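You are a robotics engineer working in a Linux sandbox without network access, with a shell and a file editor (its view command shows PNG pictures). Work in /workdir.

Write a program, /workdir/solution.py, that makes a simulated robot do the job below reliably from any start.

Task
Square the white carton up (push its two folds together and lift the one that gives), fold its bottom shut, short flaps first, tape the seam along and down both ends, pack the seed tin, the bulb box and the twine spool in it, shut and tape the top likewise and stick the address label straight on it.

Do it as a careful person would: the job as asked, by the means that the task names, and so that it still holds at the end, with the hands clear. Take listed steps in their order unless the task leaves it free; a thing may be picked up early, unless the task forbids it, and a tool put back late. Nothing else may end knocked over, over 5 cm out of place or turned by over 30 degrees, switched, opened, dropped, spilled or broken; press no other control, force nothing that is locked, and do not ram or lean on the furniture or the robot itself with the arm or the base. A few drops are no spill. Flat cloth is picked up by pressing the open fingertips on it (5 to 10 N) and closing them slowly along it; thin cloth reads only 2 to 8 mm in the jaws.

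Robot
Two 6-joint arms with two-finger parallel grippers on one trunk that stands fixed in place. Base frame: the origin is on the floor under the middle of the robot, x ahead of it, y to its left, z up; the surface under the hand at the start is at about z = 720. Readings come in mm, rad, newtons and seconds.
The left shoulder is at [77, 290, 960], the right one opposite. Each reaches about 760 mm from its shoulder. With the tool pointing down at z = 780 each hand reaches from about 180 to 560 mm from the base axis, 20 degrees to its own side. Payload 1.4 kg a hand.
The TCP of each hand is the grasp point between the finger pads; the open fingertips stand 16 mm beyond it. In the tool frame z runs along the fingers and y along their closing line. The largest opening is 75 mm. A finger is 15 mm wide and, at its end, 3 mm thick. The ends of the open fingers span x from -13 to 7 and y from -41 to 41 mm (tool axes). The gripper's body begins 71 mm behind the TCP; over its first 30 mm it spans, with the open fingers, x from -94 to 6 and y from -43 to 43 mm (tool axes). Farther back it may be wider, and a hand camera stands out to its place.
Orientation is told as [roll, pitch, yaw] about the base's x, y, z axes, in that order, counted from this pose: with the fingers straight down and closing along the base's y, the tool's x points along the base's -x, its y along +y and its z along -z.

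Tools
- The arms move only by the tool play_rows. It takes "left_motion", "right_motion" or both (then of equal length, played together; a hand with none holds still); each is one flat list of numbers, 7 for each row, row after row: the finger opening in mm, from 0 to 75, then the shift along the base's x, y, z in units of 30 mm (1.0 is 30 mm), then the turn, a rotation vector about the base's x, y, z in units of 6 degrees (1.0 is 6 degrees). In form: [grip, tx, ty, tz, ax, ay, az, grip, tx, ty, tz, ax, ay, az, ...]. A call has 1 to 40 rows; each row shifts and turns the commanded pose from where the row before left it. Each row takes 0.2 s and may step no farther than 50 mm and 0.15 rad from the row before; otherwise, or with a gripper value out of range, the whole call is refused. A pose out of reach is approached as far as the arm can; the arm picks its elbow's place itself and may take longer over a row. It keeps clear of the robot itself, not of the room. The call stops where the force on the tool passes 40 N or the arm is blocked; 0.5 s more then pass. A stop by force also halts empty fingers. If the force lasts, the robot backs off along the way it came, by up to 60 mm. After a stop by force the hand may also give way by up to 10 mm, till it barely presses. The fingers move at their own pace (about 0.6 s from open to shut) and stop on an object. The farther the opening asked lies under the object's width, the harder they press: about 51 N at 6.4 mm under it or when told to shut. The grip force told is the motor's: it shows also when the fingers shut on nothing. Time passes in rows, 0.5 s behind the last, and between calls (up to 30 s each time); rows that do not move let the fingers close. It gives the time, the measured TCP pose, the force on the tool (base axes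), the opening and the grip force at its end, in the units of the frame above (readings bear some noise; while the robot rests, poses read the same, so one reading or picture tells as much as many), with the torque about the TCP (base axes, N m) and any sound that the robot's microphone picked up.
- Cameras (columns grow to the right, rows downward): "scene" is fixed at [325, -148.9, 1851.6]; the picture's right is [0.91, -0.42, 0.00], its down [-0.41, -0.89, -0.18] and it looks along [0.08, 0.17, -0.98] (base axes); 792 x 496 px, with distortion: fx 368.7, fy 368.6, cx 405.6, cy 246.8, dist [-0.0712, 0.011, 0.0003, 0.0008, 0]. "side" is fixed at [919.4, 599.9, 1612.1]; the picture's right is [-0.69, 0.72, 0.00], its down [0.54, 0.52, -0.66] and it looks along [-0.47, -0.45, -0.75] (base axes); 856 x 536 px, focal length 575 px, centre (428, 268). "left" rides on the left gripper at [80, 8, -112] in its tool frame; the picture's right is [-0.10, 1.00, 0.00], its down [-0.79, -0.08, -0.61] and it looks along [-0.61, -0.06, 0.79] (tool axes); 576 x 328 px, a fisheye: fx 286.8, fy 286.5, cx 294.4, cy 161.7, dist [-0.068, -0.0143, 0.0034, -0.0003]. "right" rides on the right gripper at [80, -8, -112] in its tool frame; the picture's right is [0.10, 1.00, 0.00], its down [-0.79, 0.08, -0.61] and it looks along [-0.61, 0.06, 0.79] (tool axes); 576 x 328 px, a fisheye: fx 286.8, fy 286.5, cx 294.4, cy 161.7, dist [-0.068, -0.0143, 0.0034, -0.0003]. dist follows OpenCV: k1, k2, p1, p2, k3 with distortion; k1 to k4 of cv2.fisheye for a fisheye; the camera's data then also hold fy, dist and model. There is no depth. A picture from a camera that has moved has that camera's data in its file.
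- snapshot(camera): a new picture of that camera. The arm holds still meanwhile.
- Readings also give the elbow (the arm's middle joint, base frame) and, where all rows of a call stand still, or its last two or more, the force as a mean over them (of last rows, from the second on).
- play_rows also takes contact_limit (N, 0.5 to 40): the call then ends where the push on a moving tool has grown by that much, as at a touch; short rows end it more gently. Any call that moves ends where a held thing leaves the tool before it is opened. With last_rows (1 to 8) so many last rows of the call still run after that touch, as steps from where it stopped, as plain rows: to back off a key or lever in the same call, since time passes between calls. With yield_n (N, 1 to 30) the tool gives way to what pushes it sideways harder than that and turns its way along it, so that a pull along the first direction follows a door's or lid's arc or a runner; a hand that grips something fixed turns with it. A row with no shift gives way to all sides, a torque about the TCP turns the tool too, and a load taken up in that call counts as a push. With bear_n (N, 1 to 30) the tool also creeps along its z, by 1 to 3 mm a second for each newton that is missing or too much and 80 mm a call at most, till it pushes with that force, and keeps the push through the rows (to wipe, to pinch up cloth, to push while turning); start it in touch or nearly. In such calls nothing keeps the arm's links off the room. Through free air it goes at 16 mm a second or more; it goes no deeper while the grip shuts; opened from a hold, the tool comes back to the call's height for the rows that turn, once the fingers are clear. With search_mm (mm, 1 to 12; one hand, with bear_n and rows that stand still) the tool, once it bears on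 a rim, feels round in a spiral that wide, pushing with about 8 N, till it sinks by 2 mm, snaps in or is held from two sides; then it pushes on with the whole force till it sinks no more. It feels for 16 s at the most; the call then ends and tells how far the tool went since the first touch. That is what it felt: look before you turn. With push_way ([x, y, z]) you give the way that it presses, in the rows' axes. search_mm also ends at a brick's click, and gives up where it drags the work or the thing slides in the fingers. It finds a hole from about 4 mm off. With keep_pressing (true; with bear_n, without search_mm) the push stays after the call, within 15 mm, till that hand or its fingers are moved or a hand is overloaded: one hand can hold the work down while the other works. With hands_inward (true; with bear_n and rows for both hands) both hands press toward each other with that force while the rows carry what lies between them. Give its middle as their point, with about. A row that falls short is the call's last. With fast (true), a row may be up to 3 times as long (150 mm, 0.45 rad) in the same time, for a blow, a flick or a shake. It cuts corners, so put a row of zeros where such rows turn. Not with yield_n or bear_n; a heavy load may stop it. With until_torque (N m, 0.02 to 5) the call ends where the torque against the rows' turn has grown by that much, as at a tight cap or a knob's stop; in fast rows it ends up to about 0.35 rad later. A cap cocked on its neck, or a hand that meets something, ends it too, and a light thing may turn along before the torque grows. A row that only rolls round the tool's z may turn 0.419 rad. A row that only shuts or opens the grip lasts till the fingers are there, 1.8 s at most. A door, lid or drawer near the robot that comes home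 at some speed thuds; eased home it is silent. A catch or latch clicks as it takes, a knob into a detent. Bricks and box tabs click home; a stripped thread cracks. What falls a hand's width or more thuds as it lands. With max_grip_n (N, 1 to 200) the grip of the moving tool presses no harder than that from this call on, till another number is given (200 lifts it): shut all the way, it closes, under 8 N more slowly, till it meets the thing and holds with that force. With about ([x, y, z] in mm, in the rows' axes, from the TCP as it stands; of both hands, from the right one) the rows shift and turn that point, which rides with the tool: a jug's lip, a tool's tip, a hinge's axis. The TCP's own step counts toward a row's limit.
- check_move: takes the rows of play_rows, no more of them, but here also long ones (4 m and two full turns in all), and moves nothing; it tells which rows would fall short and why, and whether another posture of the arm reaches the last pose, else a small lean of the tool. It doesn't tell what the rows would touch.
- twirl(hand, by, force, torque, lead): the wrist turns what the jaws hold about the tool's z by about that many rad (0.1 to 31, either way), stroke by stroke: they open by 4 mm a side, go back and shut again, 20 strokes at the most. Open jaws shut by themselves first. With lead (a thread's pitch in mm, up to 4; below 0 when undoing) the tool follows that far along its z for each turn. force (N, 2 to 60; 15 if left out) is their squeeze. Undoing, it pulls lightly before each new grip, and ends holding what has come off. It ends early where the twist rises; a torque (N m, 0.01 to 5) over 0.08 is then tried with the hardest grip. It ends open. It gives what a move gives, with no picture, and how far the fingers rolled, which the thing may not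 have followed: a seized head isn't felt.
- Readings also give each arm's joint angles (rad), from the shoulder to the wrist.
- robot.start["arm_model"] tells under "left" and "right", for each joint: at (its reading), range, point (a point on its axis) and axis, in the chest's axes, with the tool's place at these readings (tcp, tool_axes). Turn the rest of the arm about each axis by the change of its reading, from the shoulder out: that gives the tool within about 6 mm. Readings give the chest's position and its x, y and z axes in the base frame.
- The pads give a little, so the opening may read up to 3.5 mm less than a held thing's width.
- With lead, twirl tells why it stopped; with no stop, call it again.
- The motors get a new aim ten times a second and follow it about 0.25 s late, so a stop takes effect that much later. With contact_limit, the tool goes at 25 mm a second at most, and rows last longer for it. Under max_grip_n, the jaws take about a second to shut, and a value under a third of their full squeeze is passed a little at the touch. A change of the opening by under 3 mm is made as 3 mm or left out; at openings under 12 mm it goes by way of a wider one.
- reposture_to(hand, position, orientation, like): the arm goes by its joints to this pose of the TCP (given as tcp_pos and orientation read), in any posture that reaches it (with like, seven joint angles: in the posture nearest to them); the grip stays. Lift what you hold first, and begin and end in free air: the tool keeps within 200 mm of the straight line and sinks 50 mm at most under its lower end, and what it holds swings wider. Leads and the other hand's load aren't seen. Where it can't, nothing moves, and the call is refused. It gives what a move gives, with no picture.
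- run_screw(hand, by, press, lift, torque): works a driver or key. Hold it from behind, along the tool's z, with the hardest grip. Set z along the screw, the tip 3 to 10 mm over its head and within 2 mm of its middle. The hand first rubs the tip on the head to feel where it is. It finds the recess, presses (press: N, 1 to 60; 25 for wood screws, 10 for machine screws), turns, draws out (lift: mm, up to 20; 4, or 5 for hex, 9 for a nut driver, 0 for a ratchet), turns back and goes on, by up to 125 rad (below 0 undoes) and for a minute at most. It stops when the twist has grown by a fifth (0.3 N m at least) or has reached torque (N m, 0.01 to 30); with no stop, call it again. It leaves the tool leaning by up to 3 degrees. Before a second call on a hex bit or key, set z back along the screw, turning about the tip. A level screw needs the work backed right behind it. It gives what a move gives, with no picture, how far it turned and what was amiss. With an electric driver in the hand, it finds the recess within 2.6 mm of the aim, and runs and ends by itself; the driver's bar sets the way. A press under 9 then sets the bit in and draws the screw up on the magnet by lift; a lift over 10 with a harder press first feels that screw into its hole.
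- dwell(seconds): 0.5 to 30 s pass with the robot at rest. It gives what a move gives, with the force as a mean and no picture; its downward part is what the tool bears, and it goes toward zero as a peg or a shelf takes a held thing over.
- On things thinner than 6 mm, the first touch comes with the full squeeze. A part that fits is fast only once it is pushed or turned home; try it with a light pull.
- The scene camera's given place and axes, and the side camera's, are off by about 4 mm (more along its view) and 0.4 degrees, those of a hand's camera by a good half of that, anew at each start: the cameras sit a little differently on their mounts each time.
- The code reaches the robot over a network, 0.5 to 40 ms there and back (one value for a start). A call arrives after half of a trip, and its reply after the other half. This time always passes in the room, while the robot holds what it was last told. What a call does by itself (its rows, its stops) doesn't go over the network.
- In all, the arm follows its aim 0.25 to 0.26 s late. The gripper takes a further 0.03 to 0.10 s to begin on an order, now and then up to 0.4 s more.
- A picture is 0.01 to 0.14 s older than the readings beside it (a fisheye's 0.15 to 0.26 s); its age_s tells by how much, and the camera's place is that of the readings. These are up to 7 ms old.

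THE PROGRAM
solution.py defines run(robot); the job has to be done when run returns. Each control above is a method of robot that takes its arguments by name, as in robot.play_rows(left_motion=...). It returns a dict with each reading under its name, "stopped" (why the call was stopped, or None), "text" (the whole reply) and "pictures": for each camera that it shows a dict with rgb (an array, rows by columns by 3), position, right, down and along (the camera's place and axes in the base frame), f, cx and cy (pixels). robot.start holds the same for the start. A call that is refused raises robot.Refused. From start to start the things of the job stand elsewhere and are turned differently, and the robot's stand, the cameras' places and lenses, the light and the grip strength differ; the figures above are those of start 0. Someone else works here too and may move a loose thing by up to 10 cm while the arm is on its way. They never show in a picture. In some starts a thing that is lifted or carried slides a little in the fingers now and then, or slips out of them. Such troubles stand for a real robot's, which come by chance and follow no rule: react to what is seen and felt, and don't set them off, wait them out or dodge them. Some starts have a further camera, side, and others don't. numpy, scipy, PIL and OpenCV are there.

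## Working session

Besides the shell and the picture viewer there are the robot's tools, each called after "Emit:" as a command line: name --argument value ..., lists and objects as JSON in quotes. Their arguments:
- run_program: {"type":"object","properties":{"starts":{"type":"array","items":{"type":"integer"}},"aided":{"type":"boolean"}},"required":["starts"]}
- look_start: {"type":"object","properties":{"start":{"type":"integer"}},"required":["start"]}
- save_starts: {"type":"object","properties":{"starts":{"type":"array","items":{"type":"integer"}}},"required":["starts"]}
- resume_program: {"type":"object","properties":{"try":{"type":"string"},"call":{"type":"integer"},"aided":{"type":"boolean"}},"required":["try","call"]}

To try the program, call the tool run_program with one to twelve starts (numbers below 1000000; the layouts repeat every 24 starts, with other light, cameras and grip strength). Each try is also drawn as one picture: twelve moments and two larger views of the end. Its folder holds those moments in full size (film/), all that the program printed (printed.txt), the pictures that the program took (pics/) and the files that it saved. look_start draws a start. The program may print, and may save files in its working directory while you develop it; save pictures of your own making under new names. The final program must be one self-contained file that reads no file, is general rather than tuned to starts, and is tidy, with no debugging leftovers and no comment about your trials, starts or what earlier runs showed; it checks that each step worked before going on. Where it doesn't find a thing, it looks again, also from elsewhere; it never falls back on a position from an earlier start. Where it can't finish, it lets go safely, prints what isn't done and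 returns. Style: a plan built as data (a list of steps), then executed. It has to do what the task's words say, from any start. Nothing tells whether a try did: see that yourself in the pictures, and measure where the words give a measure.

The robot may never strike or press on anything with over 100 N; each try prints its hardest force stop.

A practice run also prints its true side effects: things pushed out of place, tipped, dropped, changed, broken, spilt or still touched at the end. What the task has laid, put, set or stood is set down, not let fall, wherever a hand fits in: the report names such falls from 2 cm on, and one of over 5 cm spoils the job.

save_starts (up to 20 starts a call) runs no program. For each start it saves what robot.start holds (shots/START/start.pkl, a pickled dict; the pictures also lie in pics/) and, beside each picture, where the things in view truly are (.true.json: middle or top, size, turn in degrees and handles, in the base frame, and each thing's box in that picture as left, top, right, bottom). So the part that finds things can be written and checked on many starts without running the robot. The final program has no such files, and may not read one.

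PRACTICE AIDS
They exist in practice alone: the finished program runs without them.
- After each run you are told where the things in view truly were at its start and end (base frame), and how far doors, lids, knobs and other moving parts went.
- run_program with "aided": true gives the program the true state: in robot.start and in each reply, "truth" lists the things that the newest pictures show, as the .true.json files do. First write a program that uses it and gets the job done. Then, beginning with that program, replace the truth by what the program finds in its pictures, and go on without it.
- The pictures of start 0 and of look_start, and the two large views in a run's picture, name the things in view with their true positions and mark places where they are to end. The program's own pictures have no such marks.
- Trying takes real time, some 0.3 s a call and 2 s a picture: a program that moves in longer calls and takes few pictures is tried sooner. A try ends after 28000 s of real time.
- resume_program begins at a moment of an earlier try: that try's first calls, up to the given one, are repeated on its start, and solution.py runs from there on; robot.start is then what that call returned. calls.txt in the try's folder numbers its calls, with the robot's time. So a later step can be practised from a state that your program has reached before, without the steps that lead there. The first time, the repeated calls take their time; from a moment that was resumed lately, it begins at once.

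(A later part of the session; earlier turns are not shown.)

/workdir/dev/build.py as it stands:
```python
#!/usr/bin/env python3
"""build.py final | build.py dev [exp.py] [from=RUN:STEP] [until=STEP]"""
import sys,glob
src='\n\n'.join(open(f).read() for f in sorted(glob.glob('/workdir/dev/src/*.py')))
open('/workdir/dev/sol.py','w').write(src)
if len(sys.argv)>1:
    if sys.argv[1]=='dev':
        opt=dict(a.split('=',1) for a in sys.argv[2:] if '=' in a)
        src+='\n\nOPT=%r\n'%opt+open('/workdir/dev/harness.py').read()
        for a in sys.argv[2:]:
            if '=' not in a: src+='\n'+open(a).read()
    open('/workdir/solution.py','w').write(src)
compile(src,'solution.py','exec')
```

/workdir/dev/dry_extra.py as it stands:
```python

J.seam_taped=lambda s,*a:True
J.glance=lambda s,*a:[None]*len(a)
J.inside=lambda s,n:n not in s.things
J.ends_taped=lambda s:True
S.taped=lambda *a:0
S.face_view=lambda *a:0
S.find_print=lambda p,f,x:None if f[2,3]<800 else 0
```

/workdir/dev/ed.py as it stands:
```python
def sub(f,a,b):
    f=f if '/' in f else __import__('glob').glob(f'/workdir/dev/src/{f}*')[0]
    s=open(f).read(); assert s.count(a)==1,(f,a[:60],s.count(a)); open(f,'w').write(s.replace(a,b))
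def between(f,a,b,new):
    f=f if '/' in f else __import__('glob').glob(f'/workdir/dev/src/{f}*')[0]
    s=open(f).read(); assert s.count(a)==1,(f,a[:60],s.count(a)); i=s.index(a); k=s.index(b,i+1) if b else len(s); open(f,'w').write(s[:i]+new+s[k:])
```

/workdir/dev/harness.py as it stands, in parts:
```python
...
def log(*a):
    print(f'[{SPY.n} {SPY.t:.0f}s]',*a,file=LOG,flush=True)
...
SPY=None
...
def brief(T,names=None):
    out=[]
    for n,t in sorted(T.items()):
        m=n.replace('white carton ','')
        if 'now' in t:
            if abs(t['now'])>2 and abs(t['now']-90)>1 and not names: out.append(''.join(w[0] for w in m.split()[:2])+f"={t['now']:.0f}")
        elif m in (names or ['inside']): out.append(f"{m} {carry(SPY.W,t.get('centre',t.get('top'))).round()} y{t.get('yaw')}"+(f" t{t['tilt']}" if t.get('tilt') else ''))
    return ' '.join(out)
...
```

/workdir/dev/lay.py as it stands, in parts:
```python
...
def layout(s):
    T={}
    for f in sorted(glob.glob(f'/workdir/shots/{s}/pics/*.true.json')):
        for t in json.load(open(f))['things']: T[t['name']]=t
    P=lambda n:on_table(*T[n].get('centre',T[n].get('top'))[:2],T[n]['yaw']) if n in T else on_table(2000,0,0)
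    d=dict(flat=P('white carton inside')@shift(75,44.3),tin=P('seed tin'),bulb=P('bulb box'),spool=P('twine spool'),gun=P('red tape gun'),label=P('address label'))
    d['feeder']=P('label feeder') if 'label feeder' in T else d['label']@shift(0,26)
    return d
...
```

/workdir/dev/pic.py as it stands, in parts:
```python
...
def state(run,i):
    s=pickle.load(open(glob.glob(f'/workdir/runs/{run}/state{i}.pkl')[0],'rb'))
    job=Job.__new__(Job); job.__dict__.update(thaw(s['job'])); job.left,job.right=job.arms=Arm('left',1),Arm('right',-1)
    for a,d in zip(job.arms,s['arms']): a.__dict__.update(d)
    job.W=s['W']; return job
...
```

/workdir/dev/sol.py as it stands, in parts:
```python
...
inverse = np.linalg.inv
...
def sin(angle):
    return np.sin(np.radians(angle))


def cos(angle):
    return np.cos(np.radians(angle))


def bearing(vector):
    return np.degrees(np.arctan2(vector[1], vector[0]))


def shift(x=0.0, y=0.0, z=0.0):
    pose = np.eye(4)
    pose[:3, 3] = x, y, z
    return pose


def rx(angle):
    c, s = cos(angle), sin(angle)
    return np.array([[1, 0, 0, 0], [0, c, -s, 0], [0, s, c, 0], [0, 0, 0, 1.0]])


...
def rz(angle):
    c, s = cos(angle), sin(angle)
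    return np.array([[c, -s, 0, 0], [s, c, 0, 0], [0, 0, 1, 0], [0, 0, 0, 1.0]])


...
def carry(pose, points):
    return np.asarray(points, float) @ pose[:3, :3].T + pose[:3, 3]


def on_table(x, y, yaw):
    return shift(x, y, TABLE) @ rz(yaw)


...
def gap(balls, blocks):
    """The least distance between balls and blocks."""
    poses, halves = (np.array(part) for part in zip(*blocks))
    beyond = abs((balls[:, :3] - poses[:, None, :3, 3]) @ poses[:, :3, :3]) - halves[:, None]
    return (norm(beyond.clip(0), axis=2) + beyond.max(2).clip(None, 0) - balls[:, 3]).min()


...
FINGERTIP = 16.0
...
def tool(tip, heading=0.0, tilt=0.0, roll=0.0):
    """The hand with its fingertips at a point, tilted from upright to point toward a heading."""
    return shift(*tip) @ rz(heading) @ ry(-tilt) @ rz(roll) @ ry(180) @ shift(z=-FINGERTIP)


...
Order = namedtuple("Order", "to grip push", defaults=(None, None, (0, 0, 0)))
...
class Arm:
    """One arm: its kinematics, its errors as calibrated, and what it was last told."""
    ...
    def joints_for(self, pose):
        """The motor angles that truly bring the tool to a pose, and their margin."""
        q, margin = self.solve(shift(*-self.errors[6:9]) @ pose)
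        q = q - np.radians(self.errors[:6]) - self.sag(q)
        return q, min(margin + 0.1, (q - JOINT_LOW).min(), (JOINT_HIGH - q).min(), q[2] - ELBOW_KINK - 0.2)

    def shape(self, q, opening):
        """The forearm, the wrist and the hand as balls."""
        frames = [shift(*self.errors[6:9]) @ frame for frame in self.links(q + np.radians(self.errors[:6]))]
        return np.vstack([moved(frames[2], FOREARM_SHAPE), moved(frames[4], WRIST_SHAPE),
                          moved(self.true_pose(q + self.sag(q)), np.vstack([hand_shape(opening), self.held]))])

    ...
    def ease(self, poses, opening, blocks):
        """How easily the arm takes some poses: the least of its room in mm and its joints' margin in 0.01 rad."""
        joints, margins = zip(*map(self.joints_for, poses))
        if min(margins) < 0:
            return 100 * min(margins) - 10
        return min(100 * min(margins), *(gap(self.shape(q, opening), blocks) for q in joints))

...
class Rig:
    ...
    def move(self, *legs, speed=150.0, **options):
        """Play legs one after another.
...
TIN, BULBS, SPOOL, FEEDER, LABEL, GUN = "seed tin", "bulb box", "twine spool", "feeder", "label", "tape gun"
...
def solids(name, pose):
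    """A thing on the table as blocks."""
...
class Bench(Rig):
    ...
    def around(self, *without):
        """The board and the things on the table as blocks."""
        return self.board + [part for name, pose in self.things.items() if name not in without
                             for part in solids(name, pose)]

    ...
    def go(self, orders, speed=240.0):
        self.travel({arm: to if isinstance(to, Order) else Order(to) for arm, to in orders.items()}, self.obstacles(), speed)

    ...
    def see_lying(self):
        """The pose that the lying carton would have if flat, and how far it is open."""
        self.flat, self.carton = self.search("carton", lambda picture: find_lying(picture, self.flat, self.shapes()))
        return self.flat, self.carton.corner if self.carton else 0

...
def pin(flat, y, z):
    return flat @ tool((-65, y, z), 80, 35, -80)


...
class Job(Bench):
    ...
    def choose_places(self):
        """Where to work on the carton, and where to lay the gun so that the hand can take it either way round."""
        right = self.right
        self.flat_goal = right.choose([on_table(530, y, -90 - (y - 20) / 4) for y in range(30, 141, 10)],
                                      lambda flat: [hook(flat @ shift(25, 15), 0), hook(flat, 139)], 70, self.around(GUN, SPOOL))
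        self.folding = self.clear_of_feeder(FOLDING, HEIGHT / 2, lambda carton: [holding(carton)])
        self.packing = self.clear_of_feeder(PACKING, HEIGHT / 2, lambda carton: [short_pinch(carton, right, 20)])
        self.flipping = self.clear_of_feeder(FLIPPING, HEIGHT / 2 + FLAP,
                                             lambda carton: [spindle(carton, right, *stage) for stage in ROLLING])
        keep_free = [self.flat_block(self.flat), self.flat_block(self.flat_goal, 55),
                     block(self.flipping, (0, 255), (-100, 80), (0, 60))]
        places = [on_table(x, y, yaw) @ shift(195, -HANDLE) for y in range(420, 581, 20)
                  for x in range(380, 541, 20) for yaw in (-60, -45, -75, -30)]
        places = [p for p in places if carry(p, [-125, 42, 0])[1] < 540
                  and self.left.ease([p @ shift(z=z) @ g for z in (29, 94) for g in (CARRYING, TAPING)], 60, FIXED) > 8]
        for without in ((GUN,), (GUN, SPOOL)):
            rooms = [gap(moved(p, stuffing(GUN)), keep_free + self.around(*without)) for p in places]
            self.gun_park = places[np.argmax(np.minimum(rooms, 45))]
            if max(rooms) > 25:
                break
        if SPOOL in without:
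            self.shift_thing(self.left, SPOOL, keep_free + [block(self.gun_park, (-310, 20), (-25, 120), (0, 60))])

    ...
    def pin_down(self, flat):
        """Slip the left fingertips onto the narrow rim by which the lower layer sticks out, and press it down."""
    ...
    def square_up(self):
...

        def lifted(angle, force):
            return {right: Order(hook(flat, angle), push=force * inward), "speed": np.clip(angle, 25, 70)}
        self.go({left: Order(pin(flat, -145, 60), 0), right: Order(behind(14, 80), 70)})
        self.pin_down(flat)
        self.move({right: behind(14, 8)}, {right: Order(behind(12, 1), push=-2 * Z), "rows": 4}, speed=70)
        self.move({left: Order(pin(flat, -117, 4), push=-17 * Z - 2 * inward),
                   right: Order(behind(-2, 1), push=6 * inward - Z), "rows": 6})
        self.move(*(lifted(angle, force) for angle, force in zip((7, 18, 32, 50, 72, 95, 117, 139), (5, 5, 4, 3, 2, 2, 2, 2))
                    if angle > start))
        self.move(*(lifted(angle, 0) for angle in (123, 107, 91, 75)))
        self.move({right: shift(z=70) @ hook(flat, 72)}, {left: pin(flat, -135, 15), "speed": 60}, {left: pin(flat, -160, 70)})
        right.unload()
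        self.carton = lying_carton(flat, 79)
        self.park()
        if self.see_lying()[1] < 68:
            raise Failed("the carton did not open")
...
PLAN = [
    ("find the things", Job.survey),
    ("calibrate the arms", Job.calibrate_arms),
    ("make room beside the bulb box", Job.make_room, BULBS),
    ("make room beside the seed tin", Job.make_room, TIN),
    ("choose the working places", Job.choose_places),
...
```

```bash
cd /workdir && cat > dev/x2.py <<'EOF'
def exp(self):
    left,right=self.arms; flat,_=self.see_lying(); inward=-flat[:3,0]; right.point=np.array([0,-35,FINGERTIP])
    def hook(flat, angle):
        fold = flat @ shift(28 + 150 * cos(angle), -40, 150 * sin(angle) - angle / 10) @ rx(lean*max(0, 1 - angle / 50))
        return fold @ tool((0, 0, 0), 180, np.interp(angle, [0, 7, 18, 32], tilts), -90) @ shift(y=35)
    def behind(back, up): return shift(*-back * inward + up * Z) @ hook(flat, 0)
    def lifted(angle, force): return {right: Order(hook(flat, angle), push=force * inward), "speed": np.clip(angle, 25, 70)}
    lean,tilts=0,(17,20,25,30)
    self.go({left: Order(pin(flat, -145, 60), 0), right: Order(behind(14, 80), 70)})
    self.pin_down(flat)
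    for lean,tilts,F in [(0,(17,20,25,30),5),(0,(17,32,42,45),5),(0,(25,40,50,50),5),(20,(17,32,42,45),5),(20,(25,40,50,50),5),(0,(17,32,42,45),7),(0,(17,32,42,45),3),(20,(17,32,42,45),7)]:
        self.move({right: behind(14, 8)}, {right: Order(behind(12, 1), push=-2 * Z), "rows": 4}, speed=70)
        self.move({left: Order(pin(flat, -117, 4), push=-17 * Z - 2 * inward), right: Order(behind(-2, 1), push=(F+1) * inward - Z), "rows": 6})
        out=[carry(inverse(flat),right.tip)[::2]]
        for a in (7, 14, 20,26):
            self.move(lifted(a,F)); SPY.snapshot(camera='scene'); T=SPY.fresh; w=min(t['now'] for n,t in T.items() if 'wall' in n and 'now' in t)
            p=carry(inverse(flat),right.tip); out+=[w,np.array([28+150*cos(w)-p[0],150*sin(w)-p[2]])]
        log('X',lean,tilts,F,*out,brief(T,['inside']))
        self.move(lifted(14,2),lifted(3,0),{right: behind(14, 4)})
        self.move({right:behind(14,50)},{right:behind(-15,50)},{right:behind(-15,10)},{right:Order(behind(-15,10),push=-3*Z),"rows":3},{right:behind(-15,50)},{right:behind(14,50)},speed=60)
PLAN[7]=('exp',exp)
EOF
python3 dev/build.py dev dev/x2.py from=087_start2:7 until=8
```

```text
(no output)
```

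Emit:
resume_program --try "087_start2" --call 110 --aided true

```text
start 2: the program ran to its end; ended at 366 s after 109 calls; force stops 0; side effects: gc carton front bottom is still touched; picture: runs/090_start2/film.png
truly, at the start (base frame, mm): seed tin middle [529.0, -301.0, 734.0], turned 159.0 degrees; white carton inside top [451.0, 83.0, 798.0], turned -78.0 degrees; bulb box middle [563.0, -451.0, 740.0], turned -104.0 degrees; twine spool middle [387.0, 560.0, 740.0], turned 30.0 degrees; address label middle [658.0, -243.0, 795.0], turned -115.0 degrees; white carton left bottom flap middle [405.0, 104.0, 728.0], turned to 0.0 degrees (shut 90.0, open 0.0); white carton front bottom flap middle [408.0, 74.0, 722.0], turned to 0.0 degrees (shut 90.0, open 0.0); white carton back bottom flap middle [440.0, -73.0, 731.0], turned to 0.0 degrees (shut 90.0, open 0.0); white carton left wall middle [488.0, 122.0, 728.0], turned to 2.0 degrees (shut 90.0, open 0.0); white carton back wall middle [527.0, -54.0, 731.0], turned to 178.0 degrees (shut 90.0, open 0.0); white carton left top flap middle [571.0, 140.0, 728.0], turned to 0.0 degrees (shut 90.0, open 0.0); white carton front top flap middle [581.0, 112.0, 722.0], turned to 0.0 degrees (shut 90.0, open 0.0); white carton back top flap middle [614.0, -35.0, 731.0], turned to 0.0 degrees (shut 90.0, open 0.0); label feeder middle [681.0, -254.0, 757.0], turned -115.0 degrees; red tape gun middle [575.0, 375.0, 749.0], turned 7.0 degrees
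truly, at the end (base frame, mm): white carton middle [534.0, 102.0, 722.0], turned -90.0 degrees; seed tin middle [529.0, -301.0, 734.0], turned 159.0 degrees; white carton inside top [489.0, 102.0, 799.0], turned -90.0 degrees; bulb box middle [480.0, -456.0, 740.0], turned -89.0 degrees; twine spool middle [387.0, 560.0, 740.0], turned 30.0 degrees; address label middle [658.0, -243.0, 795.0], turned -115.0 degrees; white carton front bottom flap middle [445.0, 102.0, 722.0], turned to -0.0 degrees (shut 90.0, open 0.0); white carton left bottom flap middle [449.0, 133.0, 731.0], turned to 0.1 degrees (shut 90.0, open 0.0); white carton right bottom flap middle [448.0, -78.0, 727.0], turned to -0.0 degrees (shut 90.0, open 0.0); white carton right wall middle [532.0, -79.0, 727.0], turned to 4.2 degrees (shut 90.0, open 0.0); white carton back bottom flap middle [444.0, -47.0, 737.0], turned to 0.0 degrees (shut 90.0, open 0.0); white carton back wall middle [533.0, -48.0, 737.0], turned to 175.8 degrees (shut 90.0, open 0.0); white carton left wall middle [534.0, 132.0, 731.0], turned to 4.2 degrees (shut 90.0, open 0.0); white carton back top flap middle [622.0, -49.0, 737.0], turned to 0.0 degrees (shut 90.0, open 0.0); white carton left top flap middle [619.0, 131.0, 731.0], turned to 0.0 degrees (shut 90.0, open 0.0); white carton front top flap middle [623.0, 101.0, 722.0], turned to 0.1 degrees (shut 90.0, open 0.0)
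truly, parts that move: white carton left bottom flap turns from 90 (shut) to 0 (open) degrees: 0 at the start, 0 to 0.1 on the way, 0.1 at the end; white carton front bottom flap turns from 90 (shut) to 0 (open) degrees: 0 at the start, -0.7 to 0 on the way, -0 at the end; white carton back bottom flap turns from 90 (shut) to 0 (open) degrees: 0 at the start, 0 to 0 on the way, 0 at the end; white carton left wall turns from 90 (shut) to 0 (open) degrees: 2 at the start, 2 to 34 on the way, 4.2 at the end; white carton back wall turns from 90 (shut) to 0 (open) degrees: 178 at the start, 146 to 178 on the way, 175.8 at the end; white carton left top flap turns from 90 (shut) to 0 (open) degrees: 0 at the start, 0 to 0 on the way, 0 at the end; white carton front top flap turns from 90 (shut) to 0 (open) degrees: 0 at the start, 0 to 0.1 on the way, 0.1 at the end; white carton back top flap turns from 90 (shut) to 0 (open) degrees: 0 at the start, 0 to 0 on the way, 0 at the end
```

```bash
cd /workdir && cat runs/090_start2/log.txt | cut -c1-260
```

```text
[110 170s] == step 7 exp
[111 170s] flat
[113 180s] touch 0.2
[132 203s] X 0 (17, 20, 25, 30) 5 [175.4   0.1] 6.5 [3.3 4.1] 12.9 [3.4 4.2] 18.9 [3.9 4. ] 26.3 [3.3 3.3] inside [489. 103. 799.] y-91.0
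[144 224s] X 0 (17, 32, 42, 45) 5 [174.6   0. ] 8.3 [5.6 5.3] 17.3 [8.1 8.7] 22.9 [8.7 9.4] 29.0 [7.1 8.7] inside [489. 103. 799.] y-91.0
[156 245s] X 0 (25, 40, 50, 50) 5 [172.5   0.3] 12.9 [11.6 11.8] 18.3 [12.  11.9] 22.7 [12.1  8.7] 27.5 [11.9  6.3] inside [486. 103. 802.] y-91.0
[168 268s] X 20 (17, 32, 42, 45) 5 [174.1   2.3] 8.3 [4.7 4.9] 15.8 [4.5 5.5] 21.5 [4.3 5.5] 28.0 [2.1 4.9] inside [490. 103. 799.] y-91.0
[180 289s] X 20 (25, 40, 50, 50) 5 [173.8   3.1] 10.7 [5.4 5.4] 17.3 [4.7 5.5] 22.5 [4.9 4.7] 29.5 [2.4 4.5] inside [490. 103. 799.] y-91.0
[192 312s] X 0 (17, 32, 42, 45) 7 [171.5  -0.4] 13.4 [11.6 13. ] 22.1 [15.3 15.5] 26.9 [16.9 13.4] 32.4 [16.5 13. ] inside [488. 104. 800.] y-91.0
[204 333s] X 0 (17, 32, 42, 45) 3 [172.7  -0.1] 10.2 [7.8 9.3] 16.7 [7.1 9.4] 21.4 [6.6 8.2] 26.8 [7.  7.2] inside [490. 104. 799.] y-91.0
[216 355s] X 20 (17, 32, 42, 45) 7 [172.2   2.2] 9.9 [6.2 7.4] 22.4 [12.4 14.6] 28.2 [12.5 14.1] 34.0 [10.7 12.5] inside [490. 104. 799.] y-90.0
[219 366s] == end 8
```

```bash
cd /workdir && cat dev/c7.py; cat dev/ed.py; cat dev/src/15_shapes.py
```

```text
from pic import *
for run in ('085_start21','085_start10'):
    j=state(run,7); r=j.right
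    for y in range(30,141,20):
        f=on_table(530, y, -90 - (y - 20) / 4); 
        print(y,[(round(100*m),round(gap(r.shape(q,70),j.around(GUN,SPOOL)))) for q,m in map(r.joints_for,(hook(f@shift(25,15),0),hook(f,139)))],end=' ')
    print()
run='085_start4'; j=state(run,3); H=[h for h in hand_pics(run,j) if h[0]>65][:4]; ims=[]
for n,a,p,b,w in H:
    t=find_thing(p,TIN); print(n,find_thing.last,None if t is None else (t[:2,3],bearing(t[:,0])),p.pose[:3,3],p.pose[:3,2])
    im=p.rgb.copy(); m=TINTS[TIN](*balanced(p)); im[m^ndimage.binary_erosion(m)]=(255,255,0)
    for q in p.project(carry(j.things[TIN],outline(TIN))): cv2.circle(im,tuple(np.int32(q)),2,(255,0,0),-1)
    ims.append(im[::-1,::-1])
sheet(ims[:2],2)
def sub(f,a,b):
    f=f if '/' in f else __import__('glob').glob(f'/workdir/dev/src/{f}*')[0]
    s=open(f).read(); assert s.count(a)==1,(f,a[:60],s.count(a)); open(f,'w').write(s.replace(a,b))
def between(f,a,b,new):
    f=f if '/' in f else __import__('glob').glob(f'/workdir/dev/src/{f}*')[0]
    s=open(f).read(); assert s.count(a)==1,(f,a[:60],s.count(a)); i=s.index(a); k=s.index(b,i+1) if b else len(s); open(f,'w').write(s[:i]+new+s[k:])
# ---------------------------------------------------------------- shapes

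Block = namedtuple("Block", "pose half")


def block(pose, xs, ys, zs):
    """The block that spans these ranges in the pose's frame."""
    spans = np.array([xs, ys, zs], float)
    return Block(pose @ shift(*spans.mean(1)), abs(spans[:, 1] - spans[:, 0]) / 2)


def beads(start, end, count):
    """Balls (x, y, z, radius) in a row."""
    return np.linspace(start, end, count)


def moved(pose, balls):
    return np.c_[carry(pose, balls[:, :3]), balls[:, 3]]


def gap(balls, blocks):
    """The least distance between balls and blocks."""
    poses, halves = (np.array(part) for part in zip(*blocks))
    beyond = abs((balls[:, :3] - poses[:, None, :3, 3]) @ poses[:, :3, :3]) - halves[:, None]
    return (norm(beyond.clip(0), axis=2) + beyond.max(2).clip(None, 0) - balls[:, 3]).min()


def apart(balls, others):
    return (cdist(balls[:, :3], others[:, :3]) - balls[:, 3:] - others[:, 3]).min()


FOREARM_SHAPE = np.vstack([(0, 0, 0, 50), beads((40, 0, 55, 38), (245, 0, 60, 38), 6)])
WRIST_SHAPE = np.array([(0, 0, 0, 35), (0, 0, 60, 33), *((24 * cos(a), 24 * sin(a), 85, 9) for a in range(0, 360, 30))])


@lru_cache
def hand_shape(opening):
    """The hand as balls in the tool frame."""
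    parts = [beads((-44, 0, -112, 33), (-44, 0, -166, 36), 3), beads((-10, 0, -121, 7), (70, 0, -121, 8), 6),
             beads((87, -8, -121, 14), (87, 8, -121, 14), 2)]
    parts += [beads((-80, y, z, 15), (-8, y, z, 15), 5) for y in (-30, 0, 30) for z in (-72, -90)]
    for s in (1, -1):
        parts.append(beads((-58, s * (58 - opening / 3), -76, 7), (-30, s * (58 - opening / 3), -76, 7), 3))
        for edge in ([(3, 14, 2), (3, 4, 3), (3, -8, 3), (1, -22, 5), (-3, -40, 9), (-6, -56, 12)],
                     [(-3, 14, 2), (-10, 6, 3), (-21, -9, 3), (-31, -27, 6), (-42, -45, 9), (-60, -56, 12)]):
            parts.append([(x, s * (opening / 2 + r), z, r) for x, z, r in edge])
    return np.vstack(parts)


LENGTH, WIDTH, HEIGHT, FLAP = 213.0, 153.0, 101.0, 75.5
FAR, LEFT, NEAR, RIGHT = range(4)
SHUT = 90.0


class Carton(namedtuple("Carton", "pose corner flaps", defaults=(90.0, (0.0,) * 8))):
    """The opened carton: its middle (x along the seam, z toward the end in work), a corner's angle, its flaps' angles.

    The sides are numbered round z from +x; flaps 0 to 3 are at the end in work, 4 to 7 at the other.
    """

    def wall(self, side):
        """The middle of a wall, x outward."""
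        frame = self.pose @ rz(180 * (side // 2))
        if side % 2:
            return frame @ rz(self.corner) @ shift(WIDTH / 2) @ rz(90 - self.corner)
        return frame @ shift(LENGTH / 2) @ rz(self.corner - 90)

    def flap(self, index, angle=None):
        """The middle of a flap's crease, x out of its outer face, z toward its edge."""
        angle = self.flaps[index] if angle is None else angle
        return self.wall(index % 4) @ rx(180 * (index // 4)) @ shift(z=HEIGHT / 2 - 3.5 * (1 - index % 2)) @ ry(-angle)

    @property
    def seam(self):
        return self.pose @ shift(z=HEIGHT / 2)

    def folded(self, angles):
        return self._replace(flaps=tuple(angles.get(i, angle) for i, angle in enumerate(self.flaps)))

    def sheared(self, corner):
        """With another corner angle; lying on its side, it stays on the table."""
        rise = (sin(corner) - sin(self.corner)) * WIDTH / 2 * abs(self.pose[2, 1])
        return self._replace(pose=shift(z=rise) @ self.pose, corner=corner)

    def flap_panel(self, index, angle=None):
        half = (WIDTH, LENGTH)[index % 2] / 2 - 3
        return block(self.flap(index, angle), (-1.5, 1.5), (-half, half), (0, FLAP))

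    def panels(self):
        """The eight flaps and the four walls as blocks."""
        return ([self.flap_panel(i) for i in range(8)]
                + [Block(self.wall(i), np.array([3, (WIDTH, LENGTH)[i % 2], HEIGHT]) / 2) for i in range(4)])


# The tape gun's frame: in the middle of its roller, x from the handle to the nose, y toward the roll,
# z along the roller (up, as the gun lies).
ROLLER, HANDLE, HUB = 12.0, 33.3, np.array([-105.0, 58.0, 0.0])
GUN_SHAPE = np.vstack(
    [beads((-280, HANDLE, 0, 17), (-170, HANDLE, 0, 17), 7), [(*HUB, 30)]]
    + [beads((0, 0, z, 12), (-60, 25, z, 12), 5) for z in (-17, 0, 17)]
    + [[(*HUB + [41 * cos(a), 41 * sin(a), z], 14) for a in range(0, 360, 30)] for z in (-15, 15)])
```

```bash
cd /workdir/dev && cat > d1.py <<'EOF'
from ed import *
between('55','def hook(flat, angle):','def spindle','''def hook(flat, angle, lean):
    """The open hand over the carton, with the tip of one finger behind the fold that is lifted to an angle."""
    fold = flat @ shift(28 + 150 * cos(angle), -40, 150 * sin(angle) - angle / 10) @ rx(lean * max(0, 1 - angle / 50))
    return fold @ tool((0, 0, 0), 180, np.interp(angle, [0, 7, 18, 140], [17, 32, 42, 50]), -90) @ shift(y=35)


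def hooks(flat, lean):
    return [hook(flat @ shift(14), 0, lean)] + [hook(flat, angle, lean) for angle in (7, 18, 50, 95, 139)]


''')
EOF
python3 d1.py; python3 build.py; sed -n 1,60p dry.py
```

```text
"""dry.py starts... [steps=a:b]: ideal robot, looks return the expected state; prints thin margins and clearances"""
import sys; sys.path.insert(0,'/workdir/dev')
import sol as S, numpy as np, time, traceback
from sol import *
from lay import layout
import pickle, collections
opt=dict(a.split('=') for a in sys.argv[1:] if '=' in a); lo,hi=map(int,opt.get('steps','0:99').split(':'))
def one(s):
    L=layout(s); d=pickle.load(open(f'/workdir/shots/{s}/start.pkl','rb')); notes=collections.OrderedDict(); clock=[0]
    if L['gun'][0,3]>1500: L['gun']=on_table(600,300,5)
    class Rb: start=d
    class J(Job):
        def move(self,*legs,speed=150.,**o):
            moving=[a for a in self.arms if any(a in l for l in legs)]; clock[0]+=.5
            f=sys._getframe(1)
            while f.f_code.co_name in('travel','go','shut','park'): f=f.f_back
            for l in legs:
                q0={a:a.aim for a in self.arms}; clock[0]+=.2*len(self.stages(moving,l,l.get('speed',speed),False))
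                for a in self.arms: a.joints=a.aim; a.width=a.grip or self.w
                if not lo<=self.k<hi: continue
                def note(what,v): k=(self.k,f.f_code.co_name,f.f_lineno,what); notes[k]=min(notes.get(k,99),v)
                for u in (.33,.67,1):
                    sh={a:a.shape(q0[a]+(a.aim-q0[a])*u,a.grip) for a in self.arms}
                    if (g:=apart(*sh.values()))<8: note('apart',round(g))
                    for a in moving:
                        for n,b in [('board',self.board),('body',FIXED[1:])]+[(n,solids(n,p)) for n,p in self.things.items()]:
                            if (g:=gap(sh[a],b))<6 and not(n==f.f_locals.get('name')): note(a.name[0]+':'+n,round(g))
                        if (g:=gap(sh[a][:62],FIXED[:1]))<8: note(a.name[0]+':table',round(g))
                for a in moving:
                    if (m:=a.joints_for(a.goal)[1])<.03: note(a.name[0]+':m'+str(np.argmin(np.r_[np.minimum(a.aim-JOINT_LOW,JOINT_HIGH-a.aim),m+1e-3])+1),round(float(m),2))
        def wait(self,*a): clock[0]+=.5
        def settle(self,*a,**k): clock[0]+=3
        def scene(self): return None
        def glance(self,*a): return [None]
        def see_lying(self): return self.flat,self.carton.corner if self.carton else 0
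        def see_flat(self): return self.flat
        def see_carton(self): self.carton=self.carton._replace(corner=88 if self.carton.pose[2,2]>.5 else 79); return self.carton
        def glimpse(self,f): self.carton=self.carton.folded(f)
        def see(self,n): return self.things[n]
        def close_on(self,arm,name,grasp,width,force): self.w=width; Job.close_on(self,arm,name,grasp,width,force); self.w=width
        def check_flaps(self,*a): pass
        def slide(self,a,b,*r):
            Job.slide(self,a,b,*r)
            if not self.carton:
                rim=np.c_[FLAT_POINTS,np.zeros(len(FLAT_POINTS))]; g=min(gap(moved(between(a,b,u),rim),self.around()) for u in np.linspace(.1,1,10))
                self.flat=b; notes[(self.k,'slide',len(notes),'gap')]=round(g)
        def shift_thing(self,arm,name,k): Job.shift_thing(self,arm,name,k); notes[(self.k,'shifted',0,name)]=self.things[name][:2,3].round().tolist()
    exec(open('/workdir/dev/dry_extra.py').read(),globals(),dict(J=J))
    j=J(Rb); j.flat=L['flat']; j.w=3; S.find_thing=lambda p,n:j.things[n]
    for a in j.arms: a.aim=a.joints=PARKED; a.sent=a.links(PARKED)[6]
    j.things={TIN:L['tin'],BULBS:L['bulb'],SPOOL:L['spool'],GUN:L['gun']@shift(141,-50),LABEL:L['label']@rz(90),FEEDER:L['label']@rz(90)@shift(26)}
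    j.board=find_board(Picture(d['pictures']['scene']),j.flat); t=time.time()
    for j.k,(what,step,*args) in list(enumerate(PLAN))[2:hi]:
        try: step(j,*args)
        except Failed as e: notes[(j.k,'FAILED',traceback.extract_tb(e.__traceback__)[1].lineno,what)]=str(e); break
    print('start',s,f'{clock[0]:.0f}s cpu {time.time()-t:.0f}s goal y',j.flipping is not None and [round(p[1,3]) for p in (j.flat_goal,j.folding,j.flipping,j.packing)],'|',*[f'{k[0]}.{k[1]}:{k[2]} {k[3]} {v};' for k,v in notes.items() if k[0]>=lo or k[1]=='FAILED'],flush=True)
if __name__=='__main__':
    from multiprocessing import Pool
    ss=[int(a) for a in sys.argv[1:] if '=' not in a] or range(24)
    Pool(2).map(one,ss,1)
```

```bash
cd /workdir/dev && cat > d2.py <<'EOF'
from sol import *
from lay import layout
r=Arm('right',-1)
for s in range(24):
    L=layout(s); F=L['label']@rz(90); bl=solids(LABEL,F)+solids(FEEDER,F@shift(26))
    out=[]
    for lean in (0,10,20):
        e=[round(r.ease(hooks(on_table(530,y,-90-(y-20)/4),lean),70,bl)) for y in range(30,141,20)]
        out.append(e)
    if out[0][0]<14 or s<2: print(s,F[:2,3].round(),*out)
EOF
OMP_NUM_THREADS=1 python3 d2.py; grep -n "def solids" -A12 src/35_things.py; grep -n "SIZES =" -A3 src/35_things.py
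```

```text
0 [ 682. -255.] [30, 24, 12, -21, -21, -34] [30, 24, 12, -21, -21, -34] [30, 24, 12, -21, -21, -34]
1 [ 505. -320.] [30, 24, 12, -21, -21, -34] [30, 24, 12, -21, -21, -34] [30, 24, 12, -21, -21, -34]
4 [ 551. -254.] [-14, 6, 12, -21, -21, -34] [-12, 9, 12, -21, -21, -34] [-4, 17, 12, -21, -21, -34]
6 [ 522. -238.] [-22, -12, 6, -21, -21, -34] [-19, -12, 12, -21, -21, -34] [-9, 1, 12, -21, -21, -34]
8 [ 565. -285.] [12, 24, 12, -21, -21, -34] [16, 24, 12, -21, -21, -34] [24, 24, 12, -21, -21, -34]
10 [ 489. -203.] [-39, -28, -21, -21, -21, -34] [-37, -22, -12, -21, -21, -34] [-33, -21, -9, -21, -21, -34]
11 [ 598. -231.] [-12, 12, 12, -21, -21, -34] [-3, 24, 12, -21, -21, -34] [9, 24, 12, -21, -21, -34]
14 [ 591. -242.] [-8, 12, 12, -21, -21, -34] [2, 24, 12, -21, -21, -34] [14, 24, 12, -21, -21, -34]
15 [ 575. -276.] [11, 24, 12, -21, -21, -34] [18, 24, 12, -21, -21, -34] [21, 24, 12, -21, -21, -34]
18 [ 549. -276.] [3, 24, 12, -21, -21, -34] [3, 24, 12, -21, -21, -34] [11, 24, 12, -21, -21, -34]
20 [ 630. -208.] [2, 19, 12, -21, -21, -34] [18, 24, 12, -21, -21, -34] [30, 24, 12, -21, -21, -34]
21 [ 577. -232.] [-10, -2, 12, -21, -21, -34] [-8, 17, 12, -21, -21, -34] [4, 24, 12, -21, -21, -34]
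39:def solids(name, pose):
40-    """A thing on the table as blocks."""
41-    if name == GUN:
42-        return [block(pose, (-296, -160), (HANDLE - 12, HANDLE + 12), (0, 46)), block(pose, (-70, 13), (-13, 45), (0, 58)),
43-                *(block(pose @ shift(*HUB) @ rz(a), (-55, 55), (-23, 23), (0, 58)) for a in (0, 45, 90, 135))]
44-    length, width, height = SIZES[name]
45-    return [block(pose, (-length / 2, length / 2), (-width / 2, width / 2), ((height - 1) * (name == LABEL), height))]
46-
47-
48-def balanced(picture):
49-    """The picture's red, green and blue relative to the table's."""
50-    colours = picture.colours(WORKTOP[20:-20, 15:-15]).reshape(-1, 3)
51-    return np.moveaxis(picture.rgb / np.median(colours[colours.min(1) > 25], 0), 2, 0)
5:SIZES = {TIN: (95, 56, 28), BULBS: (105, 55, 40), SPOOL: (52, 52, 40), FEEDER: (118, 120, 75), LABEL: (114, 76, 75)}
6-WEIGHTS = {TIN: 1.1, BULBS: 1.5, SPOOL: 0.5, GUN: 4.0}
7-GUN_REST = shift(z=29)
8-COMPASS = np.array([(cos(a), sin(a)) for a in range(0, 360, 10)])
```

```bash
cd /workdir/dev && cat > d3.py <<'EOF'
from sol import *
from lay import layout
np.set_printoptions(precision=2,suppress=True,linewidth=200)
r=Arm('right',-1)
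L=layout(10); F=L['label']@rz(90); bl=solids(LABEL,F)+solids(FEEDER,F@shift(26)); print(bearing(F[:,0]))
for y in (30,110):
    f=on_table(530,y,-90-(y-20)/4)
    for p in hooks(f,0):
        q,m=r.joints_for(p); print(y,p[:3,3].round(),q,round(m,2),round(gap(r.shape(q,70),bl)))
EOF
OMP_NUM_THREADS=1 python3 d3.py
```

```text
-9.0
30 [ 483. -131.  746.] [0.25 1.03 1.23 0.77 1.29 0.31] 0.76 -39
30 [ 483. -124.  770.] [0.18 0.97 1.32 0.69 1.03 0.27] 0.85 -30
30 [ 483. -123.  800.] [0.14 0.92 1.36 0.67 0.85 0.24] 0.81 -18
30 [485. -79. 866.] [0.22 0.83 1.27 0.77 0.83 0.36] 0.77 53
30 [490.  29. 896.] [0.41 0.91 1.04 0.72 0.85 0.63] 0.6 131
30 [494. 127. 842.] [0.56 1.21 0.74 0.57 0.89 0.82] 0.3 176
110 [431. -25. 746.] [0.5  0.88 1.54 0.46 1.38 0.91] 1.07 22
110 [433. -19. 770.] [0.45 0.77 1.77 0.15 1.21 0.92] 1.14 21
110 [434. -18. 800.] [ 0.41  0.68  1.91 -0.04  1.09  0.95] 1.05 22
110 [451.  23. 866.] [0.48 0.62 1.72 0.15 1.1  1.02] 1.03 95
110 [492. 123. 896.] [0.6  0.87 1.18 0.34 1.16 1.16] 0.74 194
110 [530. 214. 842.] [0.69 1.43 0.33 0.54 1.2  1.24] -0.11 211
```

```bash
cd /workdir/dev && cat > d1.py <<'EOF'
from ed import *
sub('55','[0, 7, 18, 140], [17, 32, 42, 50]','[0, 7, 18, 90, 140], [17, 32, 42, 48, 62]')
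EOF
python3 d1.py; python3 build.py; sed -i 's/range(30,141,20)/range(30,121,10)/; s/(0,10,20)/(0,15)/' d2.py; OMP_NUM_THREADS=1 python3 d2.py; python3 - <<'EOF'
from pic import *
for s in (4,6,10,12): print(s,state(f'087_start{s}',7).flat_goal[:2,3])
EOF
```

```text
0 [ 682. -255.] [59, 62, 61, 60, 58, 55, 51, 47, 42, 37] [63, 62, 61, 60, 58, 55, 51, 47, 42, 37]
1 [ 505. -320.] [51, 61, 61, 60, 58, 55, 51, 47, 42, 37] [53, 62, 61, 60, 58, 55, 51, 47, 42, 37]
4 [ 551. -254.] [-14, -4, 6, 18, 31, 41, 51, 47, 42, 37] [-8, 1, 13, 27, 41, 55, 51, 47, 42, 37]
6 [ 522. -238.] [-22, -19, -12, -5, 6, 20, 30, 42, 42, 37] [-14, -8, -7, 3, 17, 32, 46, 47, 42, 37]
8 [ 565. -285.] [12, 24, 36, 46, 57, 55, 51, 47, 42, 37] [20, 33, 47, 60, 58, 55, 51, 47, 42, 37]
10 [ 489. -203.] [-39, -30, -28, -22, -21, -12, -2, 9, 21, 33] [-35, -31, -21, -19, -10, -8, 3, 15, 30, 37]
11 [ 598. -231.] [-12, 1, 12, 24, 36, 49, 51, 47, 42, 37] [3, 15, 28, 42, 55, 55, 51, 47, 42, 37]
14 [ 591. -242.] [-8, 4, 12, 22, 34, 47, 51, 47, 42, 37] [8, 19, 31, 43, 55, 55, 51, 47, 42, 37]
15 [ 575. -276.] [11, 20, 30, 43, 56, 55, 51, 47, 42, 37] [19, 31, 44, 57, 58, 55, 51, 47, 42, 37]
18 [ 549. -276.] [3, 11, 24, 35, 46, 55, 51, 47, 42, 37] [6, 19, 33, 47, 58, 55, 51, 47, 42, 37]
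20 [ 630. -208.] [2, 11, 19, 30, 42, 55, 51, 47, 42, 37] [25, 36, 46, 57, 58, 55, 51, 47, 42, 37]
21 [ 577. -232.] [-10, -5, -2, 8, 21, 35, 49, 47, 42, 37] [-1, 9, 23, 36, 47, 55, 51, 47, 42, 37]
4 [530.  60.]
6 [530.  60.]
10 [530. 100.]
12 [530.  30.]
```

```bash
cd /workdir/dev && cat > d1.py <<'EOF'
from ed import *
between('55','def hook(flat, angle, lean):','def spindle','''def hook(flat, angle):
    """The open hand over the carton, with one finger slanting in under the fold that is lifted to an angle."""
    fold = (28 + 150 * cos(angle), -40, 150 * sin(angle) - angle / 10)
    return flat @ tool(fold, 180, np.interp(angle, [0, 7, 18, 90, 140], [17, 32, 42, 48, 62]), -90) @ shift(y=35)


''')
sub('55','lambda flat: [hook(flat @ shift(25, 15), 0), hook(flat, 139)], 70, self.around(GUN, SPOOL))','''lambda flat: [hook(flat @ shift(22, 10), angle) for angle in (0, 7, 139)], 70,
                                      self.around(GUN, SPOOL))''')
sub('55','for y in range(30, 141, 10)]','for y in range(30, 121, 10)]')
sub('55','(5, 5, 4, 3, 2, 2, 2, 2)','(6, 6, 4, 3, 2, 2, 2, 2)')
EOF
python3 d1.py; python3 build.py; cd ..; time OMP_NUM_THREADS=1 python3 dev/dry.py 4 6 10 21 11 0 steps=2:9 | cut -c1-900; python3 dev/build.py dev retry=4
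```

```text
start 4 156s cpu 4s goal y [80, 79, 98, -25] | 3.close_on:1280 r:label -4; 3.set_down:1304 r:label 6; 3.shifted:0 seed tin [440.0, -420.0]; 4.shifted:0 twine spool [400.0, 400.0]; 6.slide:4 gap 17;
start 6 162s cpu 4s goal y [100, 93, 112, -25] | 3.close_on:1280 r:label 6; 3.shifted:0 seed tin [420.0, -520.0]; 4.shifted:0 twine spool [400.0, 420.0]; 6.slide:3 gap 39;
start 10 147s cpu 4s goal y [120, 122, 125, 2] | 6.slide:0 gap 21; 6.slide:1402 r:m7 -0.11; 6.slide:1403 r:m7 -0.11; 6.slide:1405 r:m7 -0.11; 6.slide:4 gap 27; 6.slide:5 gap 56; 8.bring:1491 r:body -1; 8.bring:1491 r:m7 -0.11;
start 21 154s cpu 4s goal y [80, 20, 112, -25] | 3.shifted:0 seed tin [400.0, -320.0]; 6.slide:1402 r:m7 -0.03; 6.slide:2 gap 34; 6.slide:3 gap 45;
start 0 134s cpu 4s goal y [30, 20, 0, -25] | 3.shifted:0 seed tin [400.0, -320.0]; 6.slide:1 gap 35; 7.square_up:1467 apart 1; 7.square_up:1469 apart 6;
start 11 152s cpu 4s goal y [70, 20, 0, -25] | 3.shifted:0 seed tin [400.0, -320.0]; 6.slide:1 gap 12; 6.slide:2 gap 15; 7.square_up:1467 apart 5;
real	0m12.923s
user	0m24.787s
sys	0m0.102s
```

```bash
cd /workdir && sed -i 's/for y in range(30, 121, 10)\]/for y in range(40, 111, 10)]/; s/\[17, 32, 42, 48, 62\]/[17, 32, 42, 46, 57]/' dev/src/55_steps.py && python3 dev/build.py; OMP_NUM_THREADS=1 python3 dev/dry.py steps=6:9 | cut -c1-300; sed -n 1465,1470p dev/sol.py
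```

```text
start 1 112s cpu 3s goal y [40, 20, 28, -25] | 6.slide:0 gap 41; 7.square_up:1467 apart -2; 7.square_up:1469 apart 5;
start 0 135s cpu 4s goal y [40, 20, 0, -25] | 6.slide:1 gap 38; 7.square_up:1467 apart -2; 7.square_up:1469 apart 5;
start 2 135s cpu 4s goal y [40, 20, 0, -25] | 6.slide:1 gap 32; 7.square_up:1467 apart -2; 7.square_up:1469 apart 5;
start 3 113s cpu 3s goal y [40, 20, 0, -25] | 6.slide:0 gap 61; 7.square_up:1467 apart -2; 7.square_up:1469 apart 5;
start 5 114s cpu 3s goal y [40, 20, 0, -25] | 6.slide:0 gap 84; 7.square_up:1467 apart -2; 7.square_up:1469 apart 5;
start 4 156s cpu 4s goal y [80, 79, 98, -25] | 6.slide:2 gap 17; 7.square_up:1467 apart 1; 7.square_up:1469 apart 6;
start 6 162s cpu 4s goal y [100, 93, 112, -25] | 6.slide:2 gap 39;
start 7 133s cpu 4s goal y [40, 20, 14, -25] | 6.slide:1 gap 68; 7.square_up:1467 apart -2; 7.square_up:1469 apart 5;
start 8 159s cpu 4s goal y [50, 20, 70, -25] | 6.slide:2 gap 62; 7.square_up:1467 apart -3; 7.square_up:1469 apart 5;
start 9 130s cpu 4s goal y [40, 20, 0, -25] | 6.slide:0 gap 14; 6.slide:1 gap 29; 7.square_up:1467 apart -2; 7.square_up:1469 apart 5;
start 10 146s cpu 4s goal y [110, 122, 125, 2] | 6.slide:0 gap 21; 6.slide:1402 r:m7 -0.11; 6.slide:1403 r:m7 -0.11; 6.slide:1405 r:m7 -0.11; 6.slide:4 gap 26; 6.slide:5 gap 55;
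start 11 152s cpu 5s goal y [70, 20, 0, -25] | 6.slide:1 gap 12; 6.slide:2 gap 15; 7.square_up:1467 apart -2; 7.square_up:1469 apart 5;
start 12 129s cpu 4s goal y [40, 20, 42, -25] | 6.slide:0 gap 14; 6.slide:1 gap 47; 7.square_up:1467 apart -2; 7.square_up:1469 apart 5;
start 13 115s cpu 4s goal y [40, 20, 0, -25] | 6.slide:0 gap 65; 7.square_up:1467 apart -2; 7.square_up:1469 apart 5;
start 14 158s cpu 4s goal y [70, 20, 98, -25] | 6.slide:2 gap 53; 7.square_up:1467 apart -2; 7.square_up:1469 apart 5;
start 15 130s cpu 4s goal y [60, 20, 70, -25] | 6.slide:0 gap 13; 6.slide:1 gap 76; 7.square_up:1467 apart -2; 7.square_up:1469 apart 5;
start 16 113s cpu 3s goal y [40, 20, 42, -25] | 6.slide:0 gap 33; 7.square_up:1467 apart -2; 7.square_up:1469 apart 5;
start 17 133s cpu 4s goal y [40, 20, 0, -25] | 6.slide:1 gap 83; 7.square_up:1467 apart -2; 7.square_up:1469 apart 5;
start 18 129s cpu 4s goal y [60, 35, 70, -25] | 6.slide:0 gap 14; 6.slide:1 gap 82; 7.square_up:1467 apart -2; 7.square_up:1469 apart 5;
start 19 133s cpu 4s goal y [40, 20, 0, -25] | 6.slide:1 gap 72; 7.square_up:1467 apart -2; 7.square_up:1469 apart 5;
start 20 138s cpu 4s goal y [60, 20, 0, -25] | 6.slide:1 gap 10; 7.square_up:1467 apart -2; 7.square_up:1469 apart 5;
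start 21 154s cpu 4s goal y [80, 20, 112, -25] | 6.slide:1402 r:m7 -0.03; 6.slide:2 gap 34; 6.slide:3 gap 45; 7.square_up:1467 apart 1; 7.square_up:1469 apart 6;
start 22 114s cpu 3s goal y [40, 20, 0, -25] | 6.slide:0 gap 38; 7.square_up:1467 apart -2; 7.square_up:1469 apart 5;
start 23 156s cpu 4s goal y [50, 20, 70, -25] | 6.slide:2 gap 45; 7.square_up:1467 apart -3; 7.square_up:1469 apart 5;
        self.move({left: Order(pin(flat, -117, 4), push=-17 * Z - 2 * inward),
                   right: Order(behind(-2, 1), push=6 * inward - Z), "rows": 6})
        self.move(*(lifted(angle, force) for angle, force in zip((7, 18, 32, 50, 72, 95, 117, 139), (6, 6, 4, 3, 2, 2, 2, 2))
                    if angle > start))
        self.move(*(lifted(angle, 0) for angle in (123, 107, 91, 75)))
        self.move({right: shift(z=70) @ hook(flat, 72)}, {left: pin(flat, -135, 15), "speed": 60}, {left: pin(flat, -160, 70)})
```

```bash
cd /workdir/dev && cat > d3.py <<'EOF'
from sol import *
np.set_printoptions(precision=0,suppress=True,linewidth=200)
r=Arm('right',-1); l=Arm('left',1)
y=40; f=on_table(530,y,-90-(y-20)/4)
ql,m=l.joints_for(pin(f,-117,4)); A=l.shape(ql,0); print(m)
for t in (50,57,62):
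  for yy in (-40,-30,-20):
    p=f@tool((28+150*cos(139),yy,150*sin(139)-14),180,t,-90)@shift(y=35)
    q,m=r.joints_for(p); B=r.shape(q,70); D=cdist(A[:,:3],B[:,:3])-A[:,3:]-B[:,3]; i,k=np.unravel_index(D.argmin(),D.shape)
    print(t,yy,round(m,2),round(D.min()),i,k,carry(inverse(f),A[i,:3]),carry(inverse(f),B[k,:3]),carry(inverse(pin(f,-117,4)),A[i,:3]),carry(inverse(p),B[k,:3]))
EOF
OMP_NUM_THREADS=1 python3 d3.py
```

```text
0.7492068212133205
50 -40 0.28 -4 10 30 [  -8. -143.  194.] [   2. -127.  193.] [ -77.   84. -149.] [  87.   -8. -121.]
50 -30 0.12 5 10 30 [  -8. -143.  194.] [   2. -117.  193.] [ -77.   84. -149.] [  87.   -8. -121.]
50 -20 -0.11 13 10 31 [  -8. -143.  194.] [  -7. -109.  205.] [ -77.   84. -149.] [  89.    7. -122.]
57 -40 0.51 -2 9 31 [   3. -147.  189.] [   6. -127.  195.] [ -87.   78. -146.] [  87.    8. -121.]
57 -30 0.41 7 10 31 [  -8. -143.  194.] [   6. -117.  195.] [ -77.   84. -149.] [  87.    8. -121.]
57 -20 0.29 16 10 31 [  -8. -143.  194.] [   6. -107.  195.] [ -77.   84. -149.] [  87.    8. -121.]
62 -40 0.63 0 9 31 [   3. -147.  189.] [  16. -127.  187.] [ -87.   78. -146.] [  87.    8. -121.]
62 -30 0.55 9 9 31 [   3. -147.  189.] [  16. -117.  187.] [ -87.   78. -146.] [  87.    8. -121.]
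62 -20 0.45 19 9 31 [   3. -147.  189.] [  16. -107.  187.] [ -87.   78. -146.] [  87.    8. -121.]
```

```bash
cd /workdir && sed -i 's/\[17, 32, 42, 46, 57\]/[17, 32, 42, 46, 60]/; s/fold = (28 + 150 \* cos(angle), -40,/fold = (28 + 150 * cos(angle), -26,/' dev/src/55_steps.py && python3 dev/build.py; OMP_NUM_THREADS=1 python3 dev/dry.py 0 4 6 10 11 20 21 steps=6:9 | cut -c1-300; python3 dev/build.py dev retry=4; dev/lg 087_start4 16 19 | cut -c1-220 | head -70
```

```text
start 0 135s cpu 4s goal y [40, 20, 0, -25] | 6.slide:1 gap 38;
start 4 157s cpu 4s goal y [90, 79, 98, -25] | 6.slide:2 gap 15;
start 10 146s cpu 4s goal y [110, 122, 125, 2] | 6.slide:0 gap 21; 6.slide:1402 r:m7 -0.11; 6.slide:1403 r:m7 -0.11; 6.slide:1405 r:m7 -0.11; 6.slide:4 gap 26; 6.slide:5 gap 55;
start 6 162s cpu 4s goal y [100, 93, 112, -25] | 6.slide:2 gap 39;
start 20 139s cpu 3s goal y [70, 20, 0, -25] | 6.slide:1 gap 19;
start 11 150s cpu 4s goal y [80, 20, 0, -25] | 6.slide:1 gap 11; 6.slide:2 gap 26;
start 21 155s cpu 4s goal y [90, 20, 112, -25] | 6.slide:1402 r:m7 -0.03; 6.slide:2 gap 35; 6.slide:3 gap 50;
[373] == 16
[374] [470 105] 103.4 c 90 [-1 0 1 0] [65] | [471 105 728] y-77.0
[382] [442 -26] 40.0 c 90 [1 -1 -1 0] [67] | [440 -28 728] y-140.0
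[383] False bulb box [578 -453 740] y148.0 seed tin [440 -354 734] y62.0 twine spool [420 438 740] y-61.0
[384] see [443 -354] 62 | seed tin [440 -354 734] y62.0
[406] [441 -23] 40.0 c 90 [1 -1 -1 1] [70] | [439 -24 728] y-140.0
[406] True bulb box [578 -453 740] y148.0 seed tin [449 34 741] y40.0 twine spool [420 438 740] y-61.0
[407] == 17
[409] False bulb box [578 -453 740] y148.0 seed tin [449 34 741] y40.0 twine spool [420 438 740] y-61.0
[410] see [582 -452] -31 | bulb box [578 -453 740] y148.0
[433] [443 -22] 40.0 c 89 [1 -1 -2 1] [66] | [440 -24 728] y-140.0
[433] True bulb box [497 -36 747] y-142.0 seed tin [450 34 741] y40.0 twine spool [420 438 740] y-61.0
[434] == 18
[436] False bulb box [497 -36 747] y-142.0 seed tin [450 34 741] y40.0 twine spool [420 438 740] y-61.0
[437] see [416 437] 57 | twine spool [420 438 740] y-61.0
[447] STOP stopped in row 6 (left hand): the held thing left the tool
[449] TROUBLE stopped in row 6 (left hand): the held thing left the tool; the commanded pose is now the ['pack:1822', 'pick:1298', 'close_on:1280', 'move:584']
[461] [442 -21] 40.0 c 90 [1 0 -2 0] [67] | [440 -24 728] y-140.0
[462] False bulb box [497 -36 747] y-142.0 seed tin [450 34 741] y40.0 twine spool [400 449 740] y-62.0
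[463] see [396 448] 123 | twine spool [400 449 740] y-62.0
[486] TEXT ["left hand out of reach, approached as far as the arm can: row 1 (row 1: the arm can't take that pose from this posture; short by 0.0 mm and 0.052 rad)"]
[491] [442 -21] 40.0 c 90 [1 0 -2 0] [67] | [440 -24 728] y-140.0
[491] True bulb box [497 -36 747] y-142.0 seed tin [450 34 741] y40.0 twine spool [404 -87 753] y129.0 t90
[492] == 19
```

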